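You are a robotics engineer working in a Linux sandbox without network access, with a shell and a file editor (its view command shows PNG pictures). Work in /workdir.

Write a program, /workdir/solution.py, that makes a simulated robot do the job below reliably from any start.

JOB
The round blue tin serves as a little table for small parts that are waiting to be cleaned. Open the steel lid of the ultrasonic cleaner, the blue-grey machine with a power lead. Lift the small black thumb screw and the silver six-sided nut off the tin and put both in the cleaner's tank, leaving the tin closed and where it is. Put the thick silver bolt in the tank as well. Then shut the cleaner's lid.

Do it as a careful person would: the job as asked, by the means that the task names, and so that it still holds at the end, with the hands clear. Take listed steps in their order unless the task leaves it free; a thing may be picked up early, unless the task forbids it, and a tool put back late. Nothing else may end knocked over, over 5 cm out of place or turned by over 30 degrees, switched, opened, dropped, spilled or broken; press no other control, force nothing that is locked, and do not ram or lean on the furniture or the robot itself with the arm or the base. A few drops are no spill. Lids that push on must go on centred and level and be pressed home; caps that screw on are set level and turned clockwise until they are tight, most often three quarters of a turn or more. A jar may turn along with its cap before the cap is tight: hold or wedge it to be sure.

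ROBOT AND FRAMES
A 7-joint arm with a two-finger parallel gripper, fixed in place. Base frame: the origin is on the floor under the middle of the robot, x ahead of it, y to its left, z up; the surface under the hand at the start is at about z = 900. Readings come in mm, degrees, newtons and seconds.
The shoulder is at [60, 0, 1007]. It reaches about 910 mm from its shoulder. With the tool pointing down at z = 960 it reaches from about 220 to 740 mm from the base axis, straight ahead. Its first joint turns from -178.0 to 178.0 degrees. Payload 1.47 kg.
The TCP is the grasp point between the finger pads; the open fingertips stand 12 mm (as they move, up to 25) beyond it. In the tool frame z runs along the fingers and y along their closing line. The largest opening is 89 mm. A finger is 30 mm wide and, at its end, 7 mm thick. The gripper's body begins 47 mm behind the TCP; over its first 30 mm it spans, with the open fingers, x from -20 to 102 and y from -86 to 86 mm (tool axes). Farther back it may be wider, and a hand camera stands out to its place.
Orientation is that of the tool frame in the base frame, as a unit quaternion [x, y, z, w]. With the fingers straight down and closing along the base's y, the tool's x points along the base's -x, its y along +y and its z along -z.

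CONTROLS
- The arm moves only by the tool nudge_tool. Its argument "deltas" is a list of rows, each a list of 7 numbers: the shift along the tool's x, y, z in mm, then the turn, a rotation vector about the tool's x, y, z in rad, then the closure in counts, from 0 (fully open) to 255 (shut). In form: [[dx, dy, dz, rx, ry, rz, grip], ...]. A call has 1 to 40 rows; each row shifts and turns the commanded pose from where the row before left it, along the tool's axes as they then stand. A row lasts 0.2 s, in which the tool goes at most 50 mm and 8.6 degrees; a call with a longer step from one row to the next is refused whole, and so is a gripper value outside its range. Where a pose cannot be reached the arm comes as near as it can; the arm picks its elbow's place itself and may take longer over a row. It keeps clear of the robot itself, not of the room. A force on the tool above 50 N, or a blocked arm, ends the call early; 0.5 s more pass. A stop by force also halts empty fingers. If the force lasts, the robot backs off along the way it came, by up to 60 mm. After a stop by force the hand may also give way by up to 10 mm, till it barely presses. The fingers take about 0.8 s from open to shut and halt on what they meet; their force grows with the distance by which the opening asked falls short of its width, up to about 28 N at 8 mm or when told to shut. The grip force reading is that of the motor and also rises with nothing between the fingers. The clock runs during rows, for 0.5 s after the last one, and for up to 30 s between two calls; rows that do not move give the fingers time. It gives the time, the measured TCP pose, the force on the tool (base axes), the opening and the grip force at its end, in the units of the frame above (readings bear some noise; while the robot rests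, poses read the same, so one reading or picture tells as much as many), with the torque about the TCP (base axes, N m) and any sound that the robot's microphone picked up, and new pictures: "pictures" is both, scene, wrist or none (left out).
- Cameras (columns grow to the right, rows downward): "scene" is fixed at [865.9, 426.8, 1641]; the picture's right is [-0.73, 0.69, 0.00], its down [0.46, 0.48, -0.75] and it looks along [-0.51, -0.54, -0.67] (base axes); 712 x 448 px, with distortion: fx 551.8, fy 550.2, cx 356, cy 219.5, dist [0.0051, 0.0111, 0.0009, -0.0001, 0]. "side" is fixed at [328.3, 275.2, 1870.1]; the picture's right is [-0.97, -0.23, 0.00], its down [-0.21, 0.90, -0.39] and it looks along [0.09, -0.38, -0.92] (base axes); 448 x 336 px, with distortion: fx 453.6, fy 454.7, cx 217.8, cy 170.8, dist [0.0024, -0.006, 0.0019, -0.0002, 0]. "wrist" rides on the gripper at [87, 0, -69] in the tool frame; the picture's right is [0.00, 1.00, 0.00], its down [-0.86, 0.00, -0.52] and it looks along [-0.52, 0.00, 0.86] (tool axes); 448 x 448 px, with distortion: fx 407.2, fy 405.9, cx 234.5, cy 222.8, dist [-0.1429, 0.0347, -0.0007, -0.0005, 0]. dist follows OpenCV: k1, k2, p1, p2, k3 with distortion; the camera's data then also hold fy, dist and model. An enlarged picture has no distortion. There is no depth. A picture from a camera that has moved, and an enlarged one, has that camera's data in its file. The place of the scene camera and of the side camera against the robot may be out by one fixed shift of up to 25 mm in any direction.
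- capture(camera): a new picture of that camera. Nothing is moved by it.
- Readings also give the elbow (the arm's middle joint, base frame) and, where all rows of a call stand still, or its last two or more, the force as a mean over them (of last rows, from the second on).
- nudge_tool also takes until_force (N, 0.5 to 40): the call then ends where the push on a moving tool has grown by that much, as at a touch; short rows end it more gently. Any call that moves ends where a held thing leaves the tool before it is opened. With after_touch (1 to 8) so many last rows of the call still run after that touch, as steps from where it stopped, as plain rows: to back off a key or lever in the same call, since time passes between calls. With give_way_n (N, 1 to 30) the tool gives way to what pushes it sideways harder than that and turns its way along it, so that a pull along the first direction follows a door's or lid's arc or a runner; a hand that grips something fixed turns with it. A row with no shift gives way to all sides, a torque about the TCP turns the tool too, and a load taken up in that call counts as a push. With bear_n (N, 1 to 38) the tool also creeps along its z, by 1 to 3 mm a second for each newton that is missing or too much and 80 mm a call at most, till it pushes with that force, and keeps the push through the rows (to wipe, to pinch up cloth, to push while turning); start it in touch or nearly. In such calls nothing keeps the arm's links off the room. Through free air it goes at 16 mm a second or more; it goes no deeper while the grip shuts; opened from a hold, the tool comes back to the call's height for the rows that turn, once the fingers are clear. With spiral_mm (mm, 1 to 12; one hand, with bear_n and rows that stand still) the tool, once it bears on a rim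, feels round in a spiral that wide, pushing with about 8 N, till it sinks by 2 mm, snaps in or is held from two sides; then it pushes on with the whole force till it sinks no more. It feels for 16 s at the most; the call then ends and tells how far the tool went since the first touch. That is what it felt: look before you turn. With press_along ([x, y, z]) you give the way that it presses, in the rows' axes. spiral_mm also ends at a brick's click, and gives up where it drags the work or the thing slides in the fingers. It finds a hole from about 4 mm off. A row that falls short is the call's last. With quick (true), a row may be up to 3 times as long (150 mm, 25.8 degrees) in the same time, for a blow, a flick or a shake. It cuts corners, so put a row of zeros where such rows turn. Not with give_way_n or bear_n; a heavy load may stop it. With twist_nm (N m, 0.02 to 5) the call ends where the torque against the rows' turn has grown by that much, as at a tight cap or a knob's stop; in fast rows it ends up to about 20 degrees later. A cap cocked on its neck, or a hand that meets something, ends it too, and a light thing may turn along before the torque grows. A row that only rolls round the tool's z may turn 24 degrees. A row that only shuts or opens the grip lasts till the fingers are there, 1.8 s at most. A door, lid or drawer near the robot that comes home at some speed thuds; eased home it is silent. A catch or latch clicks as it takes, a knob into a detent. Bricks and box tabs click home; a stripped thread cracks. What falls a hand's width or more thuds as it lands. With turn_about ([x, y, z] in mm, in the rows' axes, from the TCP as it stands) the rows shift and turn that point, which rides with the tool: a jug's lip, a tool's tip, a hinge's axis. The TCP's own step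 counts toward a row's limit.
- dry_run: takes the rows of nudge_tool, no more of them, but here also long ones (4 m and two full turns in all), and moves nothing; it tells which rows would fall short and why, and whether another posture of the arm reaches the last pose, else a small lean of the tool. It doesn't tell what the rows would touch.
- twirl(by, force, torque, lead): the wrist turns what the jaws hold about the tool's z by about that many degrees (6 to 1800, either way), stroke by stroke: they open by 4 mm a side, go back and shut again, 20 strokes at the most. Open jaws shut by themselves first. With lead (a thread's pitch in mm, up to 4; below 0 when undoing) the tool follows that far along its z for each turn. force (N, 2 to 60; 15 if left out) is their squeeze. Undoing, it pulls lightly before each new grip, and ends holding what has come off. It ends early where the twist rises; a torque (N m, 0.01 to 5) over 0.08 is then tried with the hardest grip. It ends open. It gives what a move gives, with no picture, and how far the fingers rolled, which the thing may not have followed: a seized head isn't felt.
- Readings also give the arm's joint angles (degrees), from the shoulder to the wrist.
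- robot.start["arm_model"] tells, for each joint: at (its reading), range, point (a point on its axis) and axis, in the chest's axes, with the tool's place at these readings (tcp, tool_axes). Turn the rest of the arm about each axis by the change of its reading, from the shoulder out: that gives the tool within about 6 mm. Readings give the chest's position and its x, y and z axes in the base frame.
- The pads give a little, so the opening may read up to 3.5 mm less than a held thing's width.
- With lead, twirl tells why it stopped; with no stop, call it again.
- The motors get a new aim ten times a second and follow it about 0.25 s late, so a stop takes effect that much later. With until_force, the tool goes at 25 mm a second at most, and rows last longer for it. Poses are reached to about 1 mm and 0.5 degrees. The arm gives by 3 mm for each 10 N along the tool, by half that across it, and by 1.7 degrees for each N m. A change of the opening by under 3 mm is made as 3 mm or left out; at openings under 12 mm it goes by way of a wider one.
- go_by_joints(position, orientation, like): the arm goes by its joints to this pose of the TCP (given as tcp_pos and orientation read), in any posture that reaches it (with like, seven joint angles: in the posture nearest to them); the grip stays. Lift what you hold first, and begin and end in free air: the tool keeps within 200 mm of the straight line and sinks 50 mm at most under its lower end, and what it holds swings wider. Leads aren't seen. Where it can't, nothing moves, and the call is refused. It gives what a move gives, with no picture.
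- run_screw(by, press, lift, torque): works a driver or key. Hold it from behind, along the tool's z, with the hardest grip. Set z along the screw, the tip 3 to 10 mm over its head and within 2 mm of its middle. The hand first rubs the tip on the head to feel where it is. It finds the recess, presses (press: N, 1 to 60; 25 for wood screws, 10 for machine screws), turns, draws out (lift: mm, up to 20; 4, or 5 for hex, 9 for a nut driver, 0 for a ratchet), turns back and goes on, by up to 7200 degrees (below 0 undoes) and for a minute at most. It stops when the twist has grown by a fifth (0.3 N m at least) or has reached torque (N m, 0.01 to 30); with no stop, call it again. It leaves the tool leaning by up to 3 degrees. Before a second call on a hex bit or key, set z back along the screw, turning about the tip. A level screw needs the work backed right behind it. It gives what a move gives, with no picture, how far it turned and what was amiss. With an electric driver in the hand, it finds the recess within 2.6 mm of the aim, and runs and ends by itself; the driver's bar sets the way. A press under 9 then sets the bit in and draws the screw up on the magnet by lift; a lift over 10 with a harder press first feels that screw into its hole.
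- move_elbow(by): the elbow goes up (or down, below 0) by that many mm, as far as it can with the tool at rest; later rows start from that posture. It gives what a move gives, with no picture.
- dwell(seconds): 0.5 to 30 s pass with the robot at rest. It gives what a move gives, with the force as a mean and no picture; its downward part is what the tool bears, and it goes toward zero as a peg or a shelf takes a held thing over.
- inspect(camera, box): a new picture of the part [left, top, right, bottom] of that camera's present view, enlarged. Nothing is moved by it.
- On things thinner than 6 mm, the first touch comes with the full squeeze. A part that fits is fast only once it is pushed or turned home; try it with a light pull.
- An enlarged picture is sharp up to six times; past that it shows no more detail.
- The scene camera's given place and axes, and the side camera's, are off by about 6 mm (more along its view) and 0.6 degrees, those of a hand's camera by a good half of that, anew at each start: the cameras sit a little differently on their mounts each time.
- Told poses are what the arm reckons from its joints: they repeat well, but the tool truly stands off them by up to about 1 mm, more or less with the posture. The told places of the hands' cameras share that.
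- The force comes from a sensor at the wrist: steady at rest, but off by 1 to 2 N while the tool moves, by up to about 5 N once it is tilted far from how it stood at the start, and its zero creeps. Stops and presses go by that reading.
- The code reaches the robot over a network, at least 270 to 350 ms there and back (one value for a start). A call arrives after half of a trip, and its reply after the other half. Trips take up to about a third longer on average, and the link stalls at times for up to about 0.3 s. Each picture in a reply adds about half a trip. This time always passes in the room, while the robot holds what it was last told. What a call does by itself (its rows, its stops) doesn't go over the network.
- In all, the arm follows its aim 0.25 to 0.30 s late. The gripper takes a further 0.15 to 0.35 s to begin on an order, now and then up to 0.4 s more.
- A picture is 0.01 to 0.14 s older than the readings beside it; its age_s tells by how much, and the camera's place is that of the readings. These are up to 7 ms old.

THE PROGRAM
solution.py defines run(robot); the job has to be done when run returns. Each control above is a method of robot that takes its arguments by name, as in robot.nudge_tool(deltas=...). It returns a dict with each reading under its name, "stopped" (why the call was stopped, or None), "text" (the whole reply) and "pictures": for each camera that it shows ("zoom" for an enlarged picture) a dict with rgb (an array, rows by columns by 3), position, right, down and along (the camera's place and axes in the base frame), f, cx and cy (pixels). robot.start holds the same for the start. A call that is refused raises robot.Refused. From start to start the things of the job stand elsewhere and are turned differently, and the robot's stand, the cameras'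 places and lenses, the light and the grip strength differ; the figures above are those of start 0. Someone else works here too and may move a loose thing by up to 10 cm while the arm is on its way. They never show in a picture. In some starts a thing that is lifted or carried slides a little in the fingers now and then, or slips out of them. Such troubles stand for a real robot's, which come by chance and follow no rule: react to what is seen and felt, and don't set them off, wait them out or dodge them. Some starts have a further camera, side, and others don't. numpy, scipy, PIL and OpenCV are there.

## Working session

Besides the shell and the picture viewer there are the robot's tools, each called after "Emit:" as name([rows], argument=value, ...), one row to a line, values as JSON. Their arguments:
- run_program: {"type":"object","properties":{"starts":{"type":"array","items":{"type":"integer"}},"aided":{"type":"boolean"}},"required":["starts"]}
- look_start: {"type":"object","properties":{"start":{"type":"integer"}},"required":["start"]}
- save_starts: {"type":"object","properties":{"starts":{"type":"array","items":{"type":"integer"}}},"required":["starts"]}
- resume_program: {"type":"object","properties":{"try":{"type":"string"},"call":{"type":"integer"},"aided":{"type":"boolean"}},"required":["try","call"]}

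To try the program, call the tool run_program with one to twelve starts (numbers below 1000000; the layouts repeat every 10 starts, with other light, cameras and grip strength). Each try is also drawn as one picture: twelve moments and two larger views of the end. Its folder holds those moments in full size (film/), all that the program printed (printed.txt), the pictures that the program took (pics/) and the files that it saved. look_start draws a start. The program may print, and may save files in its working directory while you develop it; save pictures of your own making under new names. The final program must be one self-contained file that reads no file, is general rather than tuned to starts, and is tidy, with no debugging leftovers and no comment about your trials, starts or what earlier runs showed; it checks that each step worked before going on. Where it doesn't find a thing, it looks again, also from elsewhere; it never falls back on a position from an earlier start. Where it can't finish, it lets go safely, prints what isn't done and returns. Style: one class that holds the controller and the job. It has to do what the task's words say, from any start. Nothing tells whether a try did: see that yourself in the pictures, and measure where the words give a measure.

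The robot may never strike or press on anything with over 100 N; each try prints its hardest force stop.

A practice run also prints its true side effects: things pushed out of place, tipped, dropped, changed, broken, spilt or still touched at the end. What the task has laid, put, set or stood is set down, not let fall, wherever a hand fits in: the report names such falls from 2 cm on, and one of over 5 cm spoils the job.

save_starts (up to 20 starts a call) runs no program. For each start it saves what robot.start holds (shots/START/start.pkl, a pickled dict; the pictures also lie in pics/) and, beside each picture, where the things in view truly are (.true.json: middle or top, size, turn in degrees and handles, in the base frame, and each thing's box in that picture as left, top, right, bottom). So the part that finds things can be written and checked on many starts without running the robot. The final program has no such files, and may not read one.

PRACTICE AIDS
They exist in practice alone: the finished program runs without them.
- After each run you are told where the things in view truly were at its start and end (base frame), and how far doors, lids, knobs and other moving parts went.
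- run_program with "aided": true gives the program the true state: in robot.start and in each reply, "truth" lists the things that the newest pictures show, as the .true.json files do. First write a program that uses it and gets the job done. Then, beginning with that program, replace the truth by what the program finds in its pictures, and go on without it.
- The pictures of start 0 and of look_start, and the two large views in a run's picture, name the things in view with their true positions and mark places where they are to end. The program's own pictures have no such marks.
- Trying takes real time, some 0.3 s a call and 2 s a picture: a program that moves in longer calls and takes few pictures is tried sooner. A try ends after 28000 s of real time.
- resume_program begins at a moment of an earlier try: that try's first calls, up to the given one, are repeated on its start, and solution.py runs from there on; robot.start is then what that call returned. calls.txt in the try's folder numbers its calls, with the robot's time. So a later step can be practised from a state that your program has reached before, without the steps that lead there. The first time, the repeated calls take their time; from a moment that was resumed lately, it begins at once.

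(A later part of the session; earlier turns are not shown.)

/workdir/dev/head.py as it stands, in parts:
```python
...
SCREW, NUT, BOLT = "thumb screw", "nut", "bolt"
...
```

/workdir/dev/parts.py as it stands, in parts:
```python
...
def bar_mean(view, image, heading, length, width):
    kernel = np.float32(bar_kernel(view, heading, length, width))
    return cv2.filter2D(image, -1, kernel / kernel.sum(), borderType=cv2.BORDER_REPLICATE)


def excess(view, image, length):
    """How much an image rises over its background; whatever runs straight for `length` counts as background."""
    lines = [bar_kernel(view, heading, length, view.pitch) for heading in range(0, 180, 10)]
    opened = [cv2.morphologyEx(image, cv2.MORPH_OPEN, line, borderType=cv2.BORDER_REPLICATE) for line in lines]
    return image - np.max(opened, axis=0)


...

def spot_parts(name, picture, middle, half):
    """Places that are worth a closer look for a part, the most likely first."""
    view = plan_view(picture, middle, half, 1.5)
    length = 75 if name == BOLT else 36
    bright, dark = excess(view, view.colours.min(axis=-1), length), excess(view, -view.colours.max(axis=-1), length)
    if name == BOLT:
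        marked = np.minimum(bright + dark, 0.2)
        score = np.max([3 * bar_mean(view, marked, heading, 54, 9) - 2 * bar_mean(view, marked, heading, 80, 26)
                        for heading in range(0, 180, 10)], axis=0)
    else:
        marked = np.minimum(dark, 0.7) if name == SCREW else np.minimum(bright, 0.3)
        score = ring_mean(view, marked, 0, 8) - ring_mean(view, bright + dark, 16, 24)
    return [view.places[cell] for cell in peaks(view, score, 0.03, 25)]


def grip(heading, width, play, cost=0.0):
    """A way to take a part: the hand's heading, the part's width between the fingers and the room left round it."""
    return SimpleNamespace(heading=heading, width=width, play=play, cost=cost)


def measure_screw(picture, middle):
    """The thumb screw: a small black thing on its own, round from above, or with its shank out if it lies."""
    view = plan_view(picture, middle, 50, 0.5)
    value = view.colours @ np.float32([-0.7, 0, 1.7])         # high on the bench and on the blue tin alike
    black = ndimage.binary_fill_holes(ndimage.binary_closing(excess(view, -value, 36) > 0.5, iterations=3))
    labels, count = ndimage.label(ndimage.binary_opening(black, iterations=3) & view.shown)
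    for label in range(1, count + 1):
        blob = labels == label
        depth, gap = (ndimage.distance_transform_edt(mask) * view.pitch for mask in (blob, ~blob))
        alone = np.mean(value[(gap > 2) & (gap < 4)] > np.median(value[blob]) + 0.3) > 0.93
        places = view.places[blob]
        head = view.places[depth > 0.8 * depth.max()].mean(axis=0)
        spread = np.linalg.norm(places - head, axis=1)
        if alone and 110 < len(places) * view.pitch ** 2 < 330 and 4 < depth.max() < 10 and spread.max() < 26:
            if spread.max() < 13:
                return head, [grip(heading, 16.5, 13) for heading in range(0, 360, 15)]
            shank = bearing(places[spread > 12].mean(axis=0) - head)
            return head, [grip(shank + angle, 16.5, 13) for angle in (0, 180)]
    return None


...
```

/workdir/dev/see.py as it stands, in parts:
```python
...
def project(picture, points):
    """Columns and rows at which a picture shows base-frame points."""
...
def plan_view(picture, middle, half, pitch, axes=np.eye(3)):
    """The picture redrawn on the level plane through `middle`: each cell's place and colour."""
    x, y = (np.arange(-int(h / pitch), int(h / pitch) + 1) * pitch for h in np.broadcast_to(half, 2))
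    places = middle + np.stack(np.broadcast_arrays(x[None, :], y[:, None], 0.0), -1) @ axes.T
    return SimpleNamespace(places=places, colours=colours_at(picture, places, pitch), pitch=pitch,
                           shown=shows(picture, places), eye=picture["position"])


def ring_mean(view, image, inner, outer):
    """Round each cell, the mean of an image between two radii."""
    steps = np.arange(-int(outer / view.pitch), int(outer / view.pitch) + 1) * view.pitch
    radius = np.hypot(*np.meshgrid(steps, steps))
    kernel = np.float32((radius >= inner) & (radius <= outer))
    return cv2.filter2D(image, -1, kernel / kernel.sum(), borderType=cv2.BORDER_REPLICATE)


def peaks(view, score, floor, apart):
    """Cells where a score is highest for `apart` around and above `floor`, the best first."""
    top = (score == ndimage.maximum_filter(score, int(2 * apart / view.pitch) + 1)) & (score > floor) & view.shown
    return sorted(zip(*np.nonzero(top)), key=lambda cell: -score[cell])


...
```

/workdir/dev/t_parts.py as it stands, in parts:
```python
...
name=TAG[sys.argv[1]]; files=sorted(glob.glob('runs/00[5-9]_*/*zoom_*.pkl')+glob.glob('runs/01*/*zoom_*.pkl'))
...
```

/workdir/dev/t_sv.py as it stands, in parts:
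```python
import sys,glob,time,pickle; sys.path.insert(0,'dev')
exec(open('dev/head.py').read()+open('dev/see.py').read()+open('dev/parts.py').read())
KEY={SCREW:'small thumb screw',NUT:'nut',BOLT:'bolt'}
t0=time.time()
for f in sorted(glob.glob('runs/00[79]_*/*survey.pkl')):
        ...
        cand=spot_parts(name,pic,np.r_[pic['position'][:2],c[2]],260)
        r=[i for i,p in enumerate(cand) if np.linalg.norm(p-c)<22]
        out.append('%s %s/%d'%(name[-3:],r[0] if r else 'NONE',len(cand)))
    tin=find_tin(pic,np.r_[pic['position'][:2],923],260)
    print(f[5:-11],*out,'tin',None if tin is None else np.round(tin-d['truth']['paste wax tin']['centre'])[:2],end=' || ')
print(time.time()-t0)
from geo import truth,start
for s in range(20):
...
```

```bash
cd /workdir && python - <<'E'
s=open('dev/parts.py').read()
a=s.index("    value = view.colours @"); b=s.index("    labels, count = ndimage.label(ndimage.binary_opening(black")
s=s[:a]+"""    value = view.colours.max(axis=-1)
    blue = view.colours[..., 2] - view.colours[..., 0]
    black = (excess(view, -value, 36) > 0.5) | (excess(view, -blue, 36) > 0.45)
    black = ndimage.binary_fill_holes(ndimage.binary_closing(black, iterations=3))
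"""+s[b:]
s=s.replace("np.median(value[blob]) + 0.3) > 0.93","np.percentile(value[blob], 25) + 0.25) > 0.93")
a=s.index("def spot_parts"); b=s.index("def grip(")
s=s[:a]+'''def spot_parts(name, picture, middle, half):
    """Places that are worth a closer look for a part, the most likely first."""
    view = plan_view(picture, middle, half, 1.5)
    length = 75 if name == BOLT else 36
    value = view.colours.max(axis=-1)
    bright, dark = excess(view, view.colours.min(axis=-1), length), excess(view, -value, length)
    clutter = np.float32(value < np.percentile(value[view.shown], 75) - 0.8)
    if name == BOLT:
        marked = np.minimum(bright + dark, 0.25)
        score = np.max([3 * bar_mean(view, marked - clutter, heading, 54, 9) - 2 * bar_mean(view, marked, heading, 80, 26)
                        for heading in range(0, 180, 10)], axis=0)
    else:
        marked = np.minimum(dark, 0.7) if name == SCREW else np.minimum(bright, 0.4)
        score = ring_mean(view, marked, 0, 8) - ring_mean(view, bright + dark, 16, 24)
    score -= 0.5 * ring_mean(view, clutter, 16, 26)
    return [view.places[cell] for cell in peaks(view, score, 0.02, 25)]


'''+s[b:]
open('dev/parts.py','w').write(s)
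s=open('dev/t_sv.py').read()
s=s[:s.index("from geo")]
s=s.replace("t0=time.time()","t0=time.time(); ims=[]").replace("out=[]","out=[]; im=pic['rgb'][...,::-1].copy(); ims.append(im)").replace("        r=[i for","""        for i,p in enumerate(cand[:4]):
            u,v=project(pic,p); cv2.putText(im,name[-3]+str(i),(int(u),int(v)),0,0.5,{SCREW:(0,0,255),NUT:(0,255,0),BOLT:(0,255,255)}[name],1)
        r=[i for""").replace(",'tin',None if tin is None else np.round(tin-d['truth']['paste wax tin']['centre'])[:2]","")
s+="cv2.imwrite('/tmp/m.png',np.vstack([np.hstack(ims[i:i+4]) for i in (2,10,19)]))\n"
open('dev/t_sv.py','w').write(s)
E
python dev/t_parts.py rew; python dev/t_sv.py
```

```text
MISS runs/006_start6/11_zoom_rew.pkl 0 [ 484. -436.  936.]
MISS runs/007_start3/11_zoom_rew.pkl 0 [471. 519. 936.]
MISS runs/007_start7/11_zoom_rew.pkl 0 [400. 590. 936.]
MISS runs/009_start12/02_farzoom_rew.pkl 74 [424. 741. 906.]
5s5:-4,-2/45[24] | 6s8:1,-1/-45[24] | 7s0:-4,-0/-90[24] | 7s1:2,2/45[24] | 7s18:1,-2/-45[24] | 7s2:-1,-1/45[24] | 7s4:2,-4/-90[24] | 7s9:2,-2/-90[24] | 8s14:0,2/-90[24] | 8s9:2,-2/-90[24] | 9s0f:-4,2/-61[24] | 9s0:-4,-0/-61[24] | 9s1f:6,9/-52[2] | 9s1:2,6/-54[2] | 9s12:2,7/-87[2] | 9s19f:-7,-3/-12[24] | 9s19:-5,-1/-12[24] | 9s3f:-10,7/87[2] | 9s3:-9,7/-87[2] | 9s6f:-3,4/86[2] | 9s6:-3,5/89[2] | 9s8f:-3,-8/-85[2] | 9s8:-2,-7/-87[2]
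3.365921974182129 97
007_start0/09 rew 0/7 nut 0/7 olt 0/12 || 007_start0/18 olt 0/11 || 007_start1/09 rew 1/14 nut 0/9 olt 0/20 || 007_start1/18 olt 2/16 || 007_start18/09 rew 0/6 nut 0/6 olt 0/14 || 007_start18/18 olt 0/16 || 007_start2/09 rew 1/11 nut 0/13 olt 0/14 || 007_start2/18 olt 1/14 || 007_start3/09 rew 0/12 nut 0/12 olt 0/15 || 007_start3/18 olt 0/15 || 007_start4/09 rew 0/7 nut 0/8 olt 1/10 || 007_start4/18 olt 0/10 || 007_start7/09 rew 0/10 nut 0/12 olt 1/13 || 007_start7/18 olt 2/17 || 007_start9/09 rew 0/7 nut 0/7 olt 0/12 || 007_start9/18 olt 1/16 || 009_start0/01 rew 0/11 nut 0/7 olt 0/19 || 009_start1/01 rew 0/11 nut 0/8 olt 0/24 || 009_start12/01 nut 0/9 olt 1/15 || 009_start19/01 rew 0/11 nut 0/8 olt 0/13 || 009_start3/01 rew 0/12 nut 1/7 olt 1/13 || 009_start6/01 rew 0/12 nut 0/9 olt 0/15 || 009_start8/01 rew 0/10 nut 0/9 olt 0/18 || 11.084753036499023
```

View /tmp/m.png

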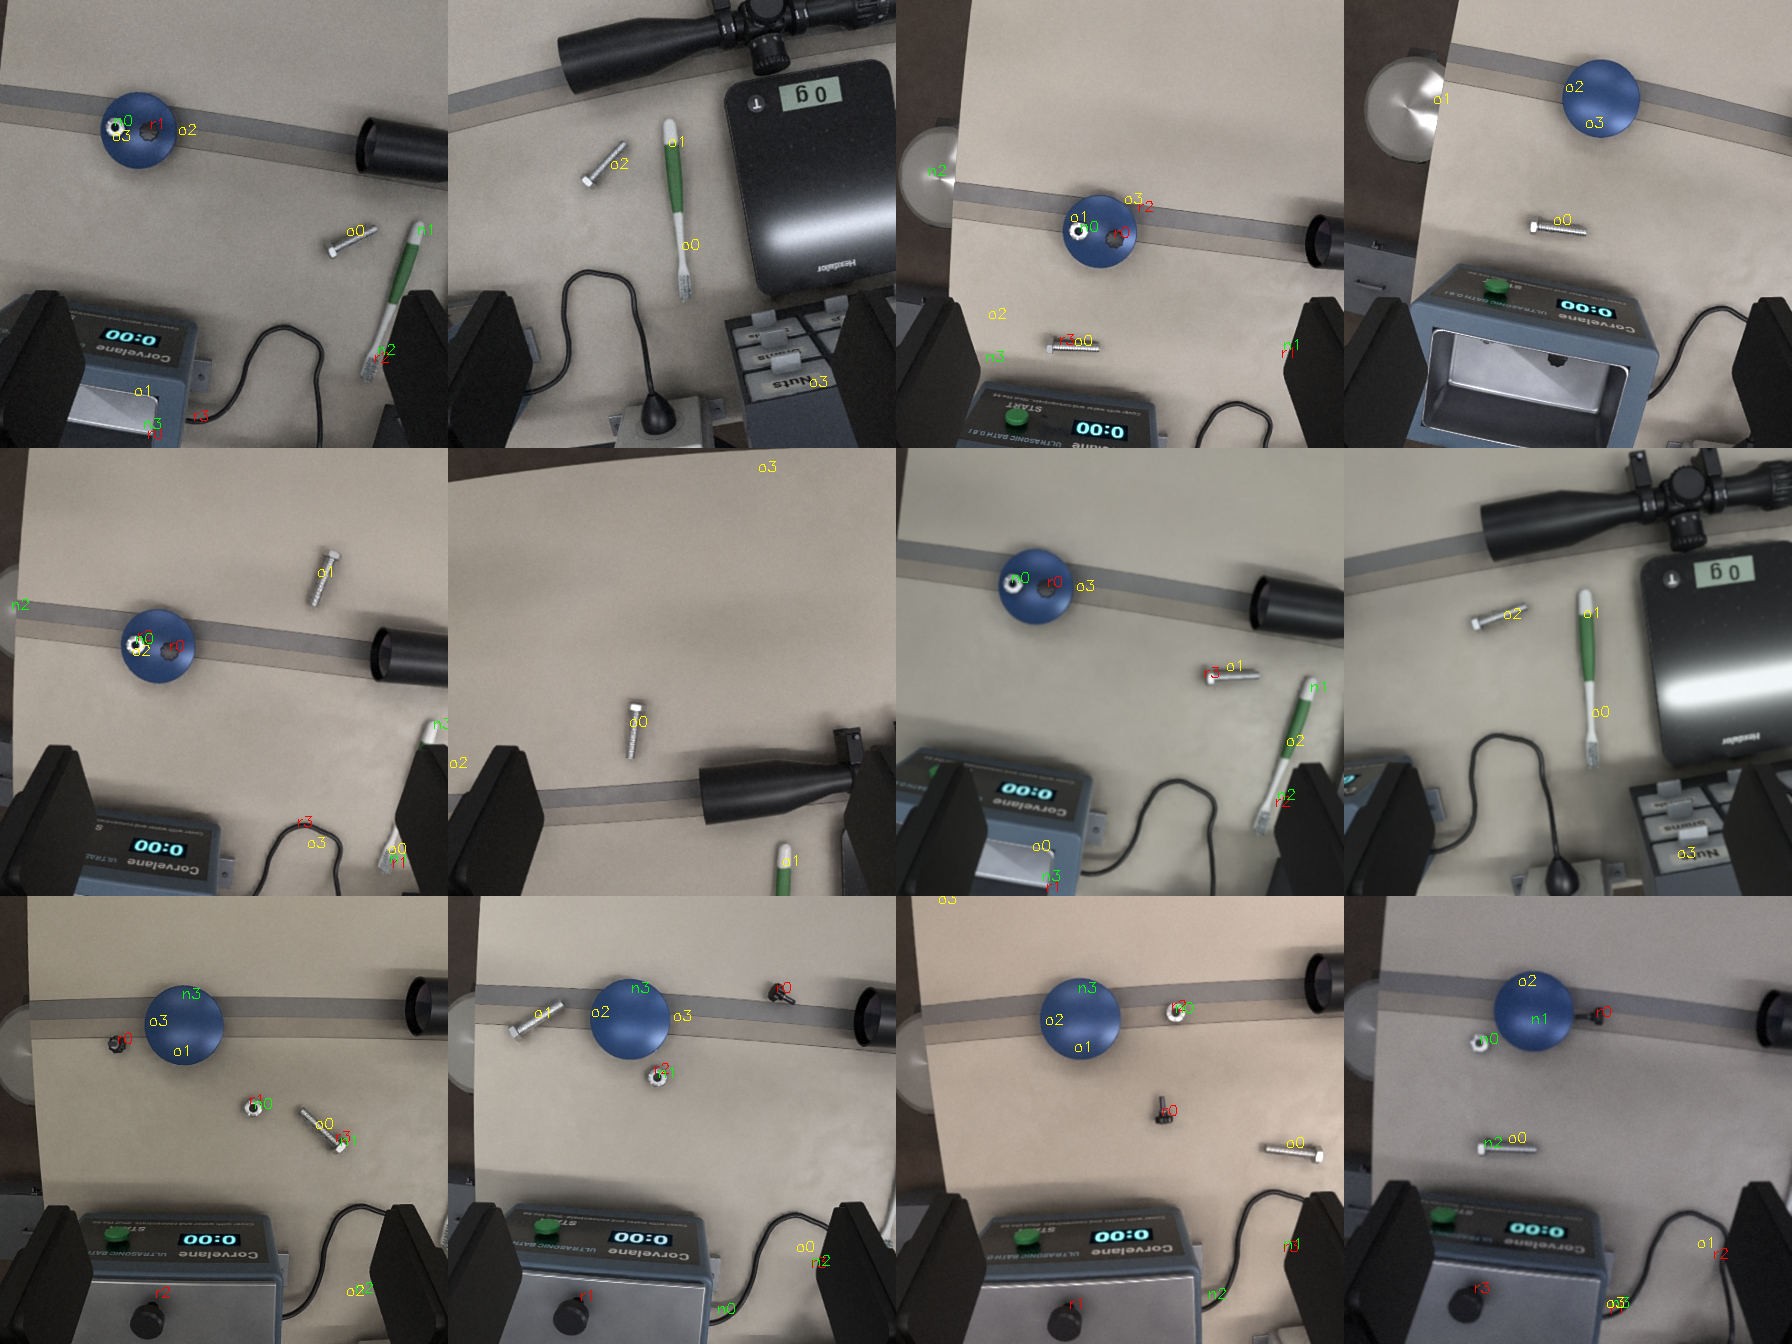

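```bash
cd /workdir && ls -la . dev && cat dev/head.py
```

```text
.:
total 22272
drwxr-xr-x  7 agent agent    4096 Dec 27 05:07 .
drwxr-xr-x 22 root  root     4096 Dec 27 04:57 ..
drwxr-xr-x  2 agent agent    4096 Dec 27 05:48 dev
-rw-r--r--  1 agent agent 2036493 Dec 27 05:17 m.png
-rw-r--r--  1 agent agent 1755691 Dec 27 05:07 m2.png
-rw-r--r--  1 agent agent 2482233 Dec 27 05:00 m_scene_0a.png
-rw-r--r--  1 agent agent 1847879 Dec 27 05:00 m_scene_0b.png
-rw-r--r--  1 agent agent 2858553 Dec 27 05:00 m_scene_10a.png
-rw-r--r--  1 agent agent 1808150 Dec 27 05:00 m_scene_10b.png
-rw-r--r--  1 agent agent 2345618 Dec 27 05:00 m_side_0.png
-rw-r--r--  1 agent agent 2118040 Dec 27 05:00 m_side_10.png
-rw-r--r--  1 agent agent 2745081 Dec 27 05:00 m_wrist_0.png
-rw-r--r--  1 agent agent 2719131 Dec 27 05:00 m_wrist_10.png
drwxr-xr-x  2 agent agent    4096 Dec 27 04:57 pics
drwxr-xr-x 28 agent agent    4096 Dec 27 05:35 runs
drwxr-xr-x 22 agent agent    4096 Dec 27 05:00 shots
-rw-r--r--  1 agent agent   26484 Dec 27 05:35 solution.py
drwxr-xr-x  3 agent agent    4096 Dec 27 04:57 start0
-rw-r--r--  1 agent agent    1385 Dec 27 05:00 summ.py
-rw-r--r--  1 agent agent     997 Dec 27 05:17 t.py

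dev:
total 136
drwxr-xr-x 2 agent agent  4096 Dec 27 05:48 .
drwxr-xr-x 7 agent agent  4096 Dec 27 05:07 ..
-rw-r--r-- 1 agent agent  4574 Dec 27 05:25 aided.py
-rw-r--r-- 1 agent agent  4374 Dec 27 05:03 base.py
-rw-r--r-- 1 agent agent  1724 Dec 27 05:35 collect.py
-rw-r--r-- 1 agent agent  1663 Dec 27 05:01 e1.py
-rw-r--r-- 1 agent agent  1459 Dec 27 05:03 e2.py
-rw-r--r-- 1 agent agent   987 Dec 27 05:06 e3.py
-rw-r--r-- 1 agent agent  1258 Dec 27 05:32 geo.py
-rw-r--r-- 1 agent agent  2594 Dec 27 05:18 head.py
-rw-r--r-- 1 agent agent  7098 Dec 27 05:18 job.py
-rw-r--r-- 1 agent agent   758 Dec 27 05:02 mont.py
-rw-r--r-- 1 agent agent 10321 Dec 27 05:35 motion.py
-rw-r--r-- 1 agent agent 10448 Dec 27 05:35 motion_dbg.py
-rw-r--r-- 1 agent agent  7189 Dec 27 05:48 parts.py
-rw-r--r-- 1 agent agent  5375 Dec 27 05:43 see.py
-rw-r--r-- 1 agent agent  1361 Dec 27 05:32 t_arm.py
-rw-r--r-- 1 agent agent   996 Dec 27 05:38 t_cl.py
-rw-r--r-- 1 agent agent   916 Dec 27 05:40 t_cl2.py
-rw-r--r-- 1 agent agent   816 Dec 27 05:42 t_cl3.py
-rw-r--r-- 1 agent agent  1798 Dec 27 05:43 t_kn.py
-rw-r--r-- 1 agent agent  1731 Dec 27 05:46 t_parts.py
-rw-r--r-- 1 agent agent   752 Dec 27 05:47 t_s.py
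-rw-r--r-- 1 agent agent  1177 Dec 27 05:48 t_sv.py
-rw-r--r-- 1 agent agent    46 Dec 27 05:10 tail.py
"""Put the thumb screw, the nut and the bolt into the ultrasonic cleaner and shut its lid.

Lengths are in mm, angles in degrees and forces in N; places are in the base frame.
The cleaner's own frame sits in the middle of the lid's hinge: x towards the knob, y along the hinge, z up.
"""
from itertools import product
from types import SimpleNamespace

import cv2
import numpy as np
from scipy import ndimage
from scipy.optimize import least_squares
from scipy.spatial.transform import Rotation

UP = np.array([0.0, 0.0, 1.0])
BENCH_Z = 900.0

# The cleaner, in its own frame.
HINGE_HEIGHT = 130.0
BODY_BOX = ((-3, -100, -130), (133, 100, -3))
KEY_BOX = ((133, 28, -72), (147, 56, -44))        # the start key, with room round it
LID_BOX = ((0, -94, -3), (129, 94, 3))
KNOB_BOX = ((95, -13, 0), (121, 13, 28))
LID_OUTLINE = (6.5, 128.0, 93.0, 2.0)             # back, front, half width, top
KNOB = np.array([108.0, 0.0, 21.0])               # middle of the knob's head
KNOB_RADIUS, KNOB_THICKNESS = 12.0, 12.0
TANK_FLOOR = np.array([67.0, 0.0, -69.0])         # its middle
TANK_HALF = np.array([42.0, 75.0])
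LID_OPEN = 98.0

TIN_RADIUS, TIN_HEIGHT = 37.0, 23.0
SCREW, NUT, BOLT = "thumb screw", "nut", "bolt"
GRIP_WIDTH = {SCREW: 16.0, NUT: 16.0, BOLT: 10.0}

# The hand, in the tool frame.
FULL_OPENING = 88.7
FINGER_REACH = 25.0                               # nearly shut fingertips, beyond the TCP
LIFT_OFF = 1.0                                    # fingertips above the support while they shut
SHUT = 0.0


def unit(v):
    return np.asarray(v, float) / np.linalg.norm(v)


def turn(axis, angle):
    return Rotation.from_rotvec(unit(axis) * np.radians(angle)).as_matrix()


def level(angle):
    """The level unit vector at this bearing."""
    return np.array([np.cos(np.radians(angle)), np.sin(np.radians(angle)), 0.0])


def bearing(v):
    return np.degrees(np.arctan2(v[1], v[0]))


def wrap(angle, period=360.0):
    return (angle + period / 2) % period - period / 2


def attitude(heading, lean=0.0, towards=None):
    """Tool axes: fingers down, camera side at `heading`, then the tips swung out by `lean` to `towards`."""
    side = level(heading)
    upright = np.column_stack([side, np.cross(side, UP), -UP])
    return turn(np.cross(level(heading if towards is None else towards), UP), lean) @ upright


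def box_distance(points, box):
    """Signed distance of points from a box given by two corners."""
    beyond = np.maximum(np.array(box[0]) - points, points - np.array(box[1]))
    return np.linalg.norm(np.maximum(beyond, 0), axis=1) + np.minimum(beyond.max(axis=1), 0)
```

```bash
cd /workdir && cat dev/motion.py
```

```text
class CleanerJob:
    """Drives the arm, reads the cameras and does the job step by step."""

    def __init__(self, robot):
        self.robot = robot
        self.reading = robot.start
        self.opening_asked = FULL_OPENING
        self.bench_z = BENCH_Z
        self.hinge = self.cleaner_axes = self.heading = None
        self.lid_angle = 0.0
        self.tin = None
        self.mount_error = np.zeros(6)
        self.tank_view = None
        self.tank_content = np.zeros((0, 3))
        self.measure_arm(robot.start["arm_model"], np.array(robot.start["chest position"]))
        wrist = robot.start["pictures"]["wrist"]
        self.camera_offset = self.axes.T @ (wrist["position"] - self.tcp)

    # ------------------------------------------------------------------ arm model and clearance

    def measure_arm(self, model, chest):
        """Take the link sizes from the robot's own description."""
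        point, axis = np.array(model["point"]), np.array(model["axis"])
        self.shoulder = chest + point[1]
        self.upper_arm = np.linalg.norm(point[3] - point[1])
        self.forearm = np.linalg.norm(point[4] - point[3])
        self.forearm_bend = np.degrees(np.arccos(unit(point[4] - point[3]) @ unit(axis[4])))
        hand = np.array(model["tcp"]) - point[5]
        self.hand_length = hand @ axis[6]
        self.wrist_offset = np.linalg.norm(hand - self.hand_length * axis[6])

    def azimuth(self, place):
        return bearing(place - self.shoulder)

    def arm_shape(self, place, axes):
        """Spheres round the arm with its elbow up, and the reach that is left to spare."""
        z = axes[:, 2]
        knee = place - self.hand_length * z
        along = level(self.azimuth(knee))
        for _ in range(3):
            wrist = knee - self.wrist_offset * unit(along - (along @ z) * z)
            span = np.linalg.norm(wrist - self.shoulder)
            right = unit(np.cross(wrist - self.shoulder, UP))
            cosine = (self.upper_arm ** 2 + span ** 2 - self.forearm ** 2) / (2 * self.upper_arm * span)
            rise = turn(right, np.degrees(np.arccos(np.clip(cosine, -1, 1))))
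            elbow = self.shoulder + self.upper_arm * rise @ unit(wrist - self.shoulder)
            along = turn(right, -self.forearm_bend) @ unit(wrist - elbow)
        spheres = [self.shoulder + f * (elbow - self.shoulder) for f in (0.5, 0.75)]
        spheres += [elbow + side * right for side in (-70, -35, 0, 40, 80, 115)]
        spheres += [wrist - back * along + side * right for back in range(0, 281, 40) for side in (0, 60)]
        spheres += [knee, knee + 45 * z]
        return np.array(spheres), self.upper_arm + self.forearm - span

    @staticmethod
    def hand_outline(opening):
        """Points on the outside of the fingers, the gripper's body and the camera, in the tool frame."""
        z = np.arange(FINGER_REACH, -170, -12.0)
        stages = [-170, -135, -90, -62, -36, -10, FINGER_REACH]
        half = opening / 2
        back = np.interp(z, stages, [-42, -57, -57, -27, -18, -15, -15])
        front = np.interp(z, stages, [42, 40, 33, 27, 18, 15, 15])
        width = np.interp(z, stages, [55, 52, 55, 56 + half / 2, half + 33, half + 12, half + 7])
        rings = [np.column_stack([back + f * (front - back), s * width, z])
                 for f, s in product((0, 0.5, 1), (-1, -0.5, 0, 0.5, 1))]
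        return np.vstack(rings + [list(product((70, 90, 108), (-16, 16), (-50, -75, -95)))])

    def clearance(self, place, axes, opening):
        """Least distance of hand and arm from the cleaner; negative if they meet it or cannot reach."""
        spheres, spare = self.arm_shape(place, axes)
        if spare < 12:
            return spare - 100
        if self.hinge is None:
            return np.inf
        hand = place + self.hand_outline(opening) @ axes.T
        radius = np.r_[np.zeros(len(hand)), np.full(len(spheres), 55.0)]
        local = (np.vstack([hand, spheres]) - self.hinge) @ self.cleaner_axes
        on_lid = local @ turn([0, -1, 0], self.lid_angle)
        gaps = [box_distance(local, BODY_BOX), box_distance(local, KEY_BOX),
                box_distance(on_lid, LID_BOX), box_distance(on_lid, KNOB_BOX)]
        return (np.min(gaps, axis=0) - radius).min()

    def on_cleaner(self, local, lid_angle=0.0):
        """Base-frame place of points given in the cleaner's frame, swung with the lid by `lid_angle`."""
        return self.hinge + np.asarray(local, float) @ (self.cleaner_axes @ turn([0, -1, 0], lid_angle)).T

    # ------------------------------------------------------------------ moving

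    @property
    def tcp(self):
        return np.array(self.reading["tcp_pos"], float)

    @property
    def axes(self):
        return Rotation.from_quat(self.reading["orientation"]).as_matrix()

    @staticmethod
    def closure(opening):
        """Gripper counts for an opening."""
        return float(np.interp(opening, [0.0, 11.9, 36.8, 71.9, FULL_OPENING], [255, 220, 150, 50, 0]))

    def follow(self, poses, **options):
        """Send one row for each (place, axes). True if nothing stopped the move."""
        place, axes, rows = self.tcp, self.axes, []
        for next_place, next_axes in poses:
            spin = Rotation.from_matrix(axes.T @ next_axes).as_rotvec()
            rows.append([*(axes.T @ (next_place - place)).tolist(), *spin.tolist(), self.closure(self.opening_asked)])
            place, axes = next_place, next_axes
        for first in range(0, len(rows), 40):
            self.reading = self.robot.nudge_tool(deltas=rows[first:first + 40], **options)
            if self.reading["stopped"]:
                return False
        return True

    def between(self, start, end, share):
        """The pose part way between two; the camera side swings round by the front, off the wrist's stops."""
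        parts = []
        for place, axes in (start, end):
            swing = np.cross(-UP, axes[:, 2])
            tilt = swing / np.sinc(np.arcsin(np.linalg.norm(swing)) / np.pi)
            heading = bearing(Rotation.from_rotvec(-tilt).apply(axes[:, 0]))
            parts.append(np.r_[place, tilt, wrap(heading - self.azimuth(place))])
        mix = parts[0] + share * (parts[1] - parts[0])
        return mix[:3], Rotation.from_rotvec(mix[3:6]).as_matrix() @ attitude(self.azimuth(mix[:3]) + mix[6])

    def line(self, start, end, step):
        """Poses along a straight line, at most `step` and a row's turn apart."""
        marks = [self.between(start, end, share) for share in np.linspace(0, 1, 5)]
        spin = 4 * max(Rotation.from_matrix(a[1].T @ b[1]).magnitude() for a, b in zip(marks, marks[1:]))
        count = int(max(np.linalg.norm(end[0] - start[0]) / step, np.degrees(spin) / 6.5)) + 1
        return [self.between(start, end, (i + 1) / count) for i in range(count)]

    def go_straight(self, place, axes=None, step=25.0, **options):
        end = (place, self.axes if axes is None else axes)
        return self.follow(self.line((self.tcp, self.axes), end, step), **options)

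    def route(self, place, axes):
        """The lowest way to a pose that keeps hand and arm well clear of the cleaner, or None."""
        start, end = (self.tcp, self.axes), (place, axes)
        opening = max(self.opening_asked, self.reading["opening"])
        room = min(self.clearance(*start, opening), self.clearance(*end, opening)) - 2
        for margin, height, shares in product((min(room, 30), min(room, 5)), (0, 210, 260, 310, 360),
                                              ((0, 1), (0.3, 1), (0, 0.7), (0.3, 0.7))):
            vias = [self.between(start, end, share) for share in shares]
            vias = [(np.r_[p[:2], max(p[2], self.bench_z + height)], a) for p, a in vias]
            stops = [start, *vias, end]
            poses = [pose for a, b in zip(stops, stops[1:]) for pose in self.line(a, b, 30.0)]
            if all(self.clearance(*pose, opening) >= margin for pose in poses):
                return poses
        return None

    def travel(self, place, axes):
        """Go to a pose through free air. True if the tool arrived."""
        poses = self.route(place, axes)
        return poses is not None and self.follow(poses) and np.linalg.norm(self.tcp - place) < 8

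    def unwind(self, place, axes):
        """Go by the joints to a pose above the work, with the elbow up and the wrist far from its stops."""
        azimuth = self.azimuth(place)
        like = [azimuth, 0, 0, 80, 0, 90, wrap(azimuth - bearing(axes[:, 0]))]
        self.reading = self.robot.go_by_joints(position=place.tolist(), like=[float(a) for a in like],
                                               orientation=Rotation.from_matrix(axes).as_quat().tolist())

    def set_jaws(self, opening):
        """Open or shut the fingers and return the opening that they reach."""
        self.opening_asked = opening
        self.reading = self.robot.nudge_tool(deltas=[[0.0] * 6 + [self.closure(opening)]] * 2)
        return self.reading["opening"]

    def feel_down(self, place, axes, early, late):
        """Lower the tool until it touches, which is due between `early` above `place` and `late` below it.

        Returns how far above `place` the touch came, or None if there was none.
        """
        free = (self.go_straight(place + early * UP, axes, step=5.0, until_force=5)
                and self.go_straight(place - late * UP, axes, step=1.5, until_force=3))
        return None if free else self.tcp[2] - place[2]

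    def rise(self, height):
        return self.go_straight(self.tcp + height * UP, step=12.0)

    def view_pose(self, target, distances, headings=(0, 30, -30, 60, -60, 90, -90)):
        """A pose with the wrist camera straight above `target`: the first one that is clear and within reach."""
        for distance, offset, lean in product(distances, headings, (22, 32, 15)):
            axes = attitude(self.azimuth(target) + offset, lean)
            place = target + distance * UP - axes @ self.camera_offset
            if self.clearance(place, axes, FULL_OPENING) > 25:
                return place, axes
        return None

    def move_over(self, target, distances, **options):
        pose = self.view_pose(target, distances, **options)
        self.opening_asked = FULL_OPENING
        return pose is not None and self.travel(*pose)
```

```bash
cd /workdir && cat dev/job.py dev/tail.py
```

```text
    # ------------------------------------------------------------------ the lid

    def knob_pose(self, lid_angle, back=0.0):
        """The tool at the knob. It turns less than the lid does: the knob swivels between the pads."""
        axes = attitude(self.heading, 0.3 * lid_angle - 10)
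        return self.on_cleaner(KNOB + 1.0 * UP, lid_angle) - (FINGER_REACH - 8 + back) * axes[:, 2], axes

    def holds_knob(self):
        return abs(self.reading["opening"] - 2 * KNOB_RADIUS) < 4

    def swing_lid(self, goal):
        """Take the knob, carry it along its arc to the angle `goal`, let go and back off."""
        self.set_jaws(50.0)
        if not self.travel(*self.knob_pose(self.lid_angle, back=60)):
            raise RuntimeError("the hand cannot get to the lid's knob")
        if self.go_straight(*self.knob_pose(self.lid_angle), step=5.0, until_force=6):
            self.set_jaws(SHUT)
        if self.holds_knob():
            angles = np.linspace(self.lid_angle, goal, int(abs(goal - self.lid_angle) / 2.5) + 2)[1:]
            self.follow([self.knob_pose(angle) for angle in angles], until_force=25)
            self.debug_arc()
            if goal == 0 and self.holds_knob():
                self.go_straight(self.tcp - 5 * UP, step=1.0, until_force=4)
            self.lid_angle = min(np.arange(0.0, 101), key=lambda a: np.linalg.norm(self.knob_pose(a)[0] - self.tcp))
        self.set_jaws(50.0)
        self.go_straight(self.tcp - 60 * self.axes[:, 2], step=15.0)

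    def bring_lid(self, goal, tolerance):
        """Swing the lid to an angle and check by sight that it stays there."""
        for _ in range(4):
            self.swing_lid(goal)
            self.lid_angle = self.measure_lid()
            if abs(self.lid_angle - goal) <= tolerance:
                return
        raise RuntimeError(f"the lid stands at {self.lid_angle:.0f} degrees")

    # ------------------------------------------------------------------ the parts

    def plan_grasp(self, part):
        """The most upright pose that has the fingertips down either side of the part, and the grip that it uses."""
        outwards = self.azimuth(part.place)
        options = []
        for grip, lean, towards in product(part.grips, range(0, 37, 4), range(0, 360, 30)):
            swing = abs(wrap(grip.heading - outwards))
            if (lean or not towards) and swing < 150:
                roll = abs(lean * np.sin(np.radians(towards)))
                options.append((grip.cost + lean + roll + swing / 8, grip, lean, grip.heading + towards))
        for _, grip, lean, towards in sorted(options, key=lambda option: option[0]):
            axes = attitude(grip.heading, lean, towards)
            (slope, roll, drop), opening = axes[2], grip.width + grip.play
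            tip_height = 15 * abs(slope) + (opening / 2 + 7) * abs(roll)
            above_tips = part.place[2] - part.support - tip_height - LIFT_OFF
            across = np.clip(min(above_tips - 3, 0) / slope, -9, 9) if abs(slope) > 0.05 else 0.0
            depth = (above_tips - across * slope) / -drop
            place = part.place - axes @ [across, 0, FINGER_REACH - depth] - LIFT_OFF * UP
            if depth > 1.5 and self.clear_of_tin(part, place, axes, opening) and all(
                    self.clearance(place + up * UP, axes, opening) > 7 for up in (0, 30, 60)):
                return place, axes, grip
        raise RuntimeError(f"the hand cannot get at the {part.name}")

    def clear_of_tin(self, part, place, axes, opening):
        if self.tin is None or part.support > self.bench_z + 5:
            return True
        hand = place + self.hand_outline(opening) @ axes.T - self.tin
        return np.maximum(np.hypot(hand[:, 0], hand[:, 1]) - TIN_RADIUS, hand[:, 2]).min() > 2

    def holds_part(self):
        return self.opening_asked == SHUT and self.reading["opening"] > 3.0

    def pick(self, part):
        """Take the part from where it was just seen and lift it. True if it is in the fingers."""
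        place, axes, grip = self.plan_grasp(part)
        self.set_jaws(grip.width + grip.play)
        if not self.travel(place + 60 * UP, axes):
            return False
        touch = self.feel_down(place, axes, early=6, late=8)
        self.debug_pick(part, place, axes, touch)
        if touch is not None and touch < 4:
            self.rise(LIFT_OFF)
            self.set_jaws(SHUT)
            self.state('grip')
            if not self.holds_part():
                self.set_jaws(grip.width + grip.play)
        self.go_straight(place + 60 * UP, axes, step=10.0)
        return self.holds_part()

    def free_spots(self, name):
        """Places on the tank's floor where the hand fits in, the ones clear of other parts first."""
        wish = {SCREW: (20, -24), NUT: (20, 42), BOLT: (0, 8)}[name]
        spots = product((0,) if name == BOLT else (-4, 8, 20), range(-42, 43, 6))
        half = np.array([31.0 if name == BOLT else 15.0, GRIP_WIDTH[name] / 2 + 12, 1.0])

        def merit(spot):
            middle = np.r_[spot, 0.0]
            gap = box_distance(self.tank_content, (middle - half, middle + half)).min(initial=4.0)
            return gap - np.hypot(*np.subtract(spot, wish)) / 100

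        return sorted(spots, key=merit, reverse=True)

    def set_down(self, name):
        """Carry the held part to the tank, lower it until it touches the floor and let go."""
        for x, y in self.free_spots(name)[:1]:
            axes = attitude(self.heading, np.sign(y) * max(abs(y) - 24, 0), self.heading + 90)
            place = self.on_cleaner(TANK_FLOOR + [x, y, 0]) - FINGER_REACH * axes[:, 2]
            above = place + 115 * UP
            if not self.travel(above, axes) or not self.holds_part():
                break
            touch = self.feel_down(place, axes, early=12, late=6)
            self.debug_place((name, x, y), touch)
            self.set_jaws(self.reading["opening"] + 10)
            self.go_straight(above, axes, step=15.0)

    def put_in_tank(self, name):
        for _ in range(6):
            part = self.find_part(name)
            if self.pick(part):
                self.set_down(name)
            if self.new_in_tank(name):
                return
        raise RuntimeError(f"the {name} did not get into the tank")

    # ------------------------------------------------------------------ the job

    def work(self):
        steps = [("find the cleaner", self.locate_cleaner),
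                 ("open the lid", self.open_cleaner),
                 *[(f"put the {name} in the tank", lambda name=name: self.put_in_tank(name))
                   for name in (SCREW, NUT, BOLT)],
                 ("shut the lid", lambda: self.bring_lid(0.0, 1.5))]
        for index, (title, step) in enumerate(steps):
            try:
                step()
            except (RuntimeError, self.robot.Refused) as trouble:
                print(f"Stopped: {trouble}. Not done: {', '.join(title for title, _ in steps[index:])}.")
                return

    def open_cleaner(self):
        self.bring_lid(LID_OPEN, 6.0)
        self.tank_view = self.view_tank()


def run(robot):
    CleanerJob(robot).work()
```

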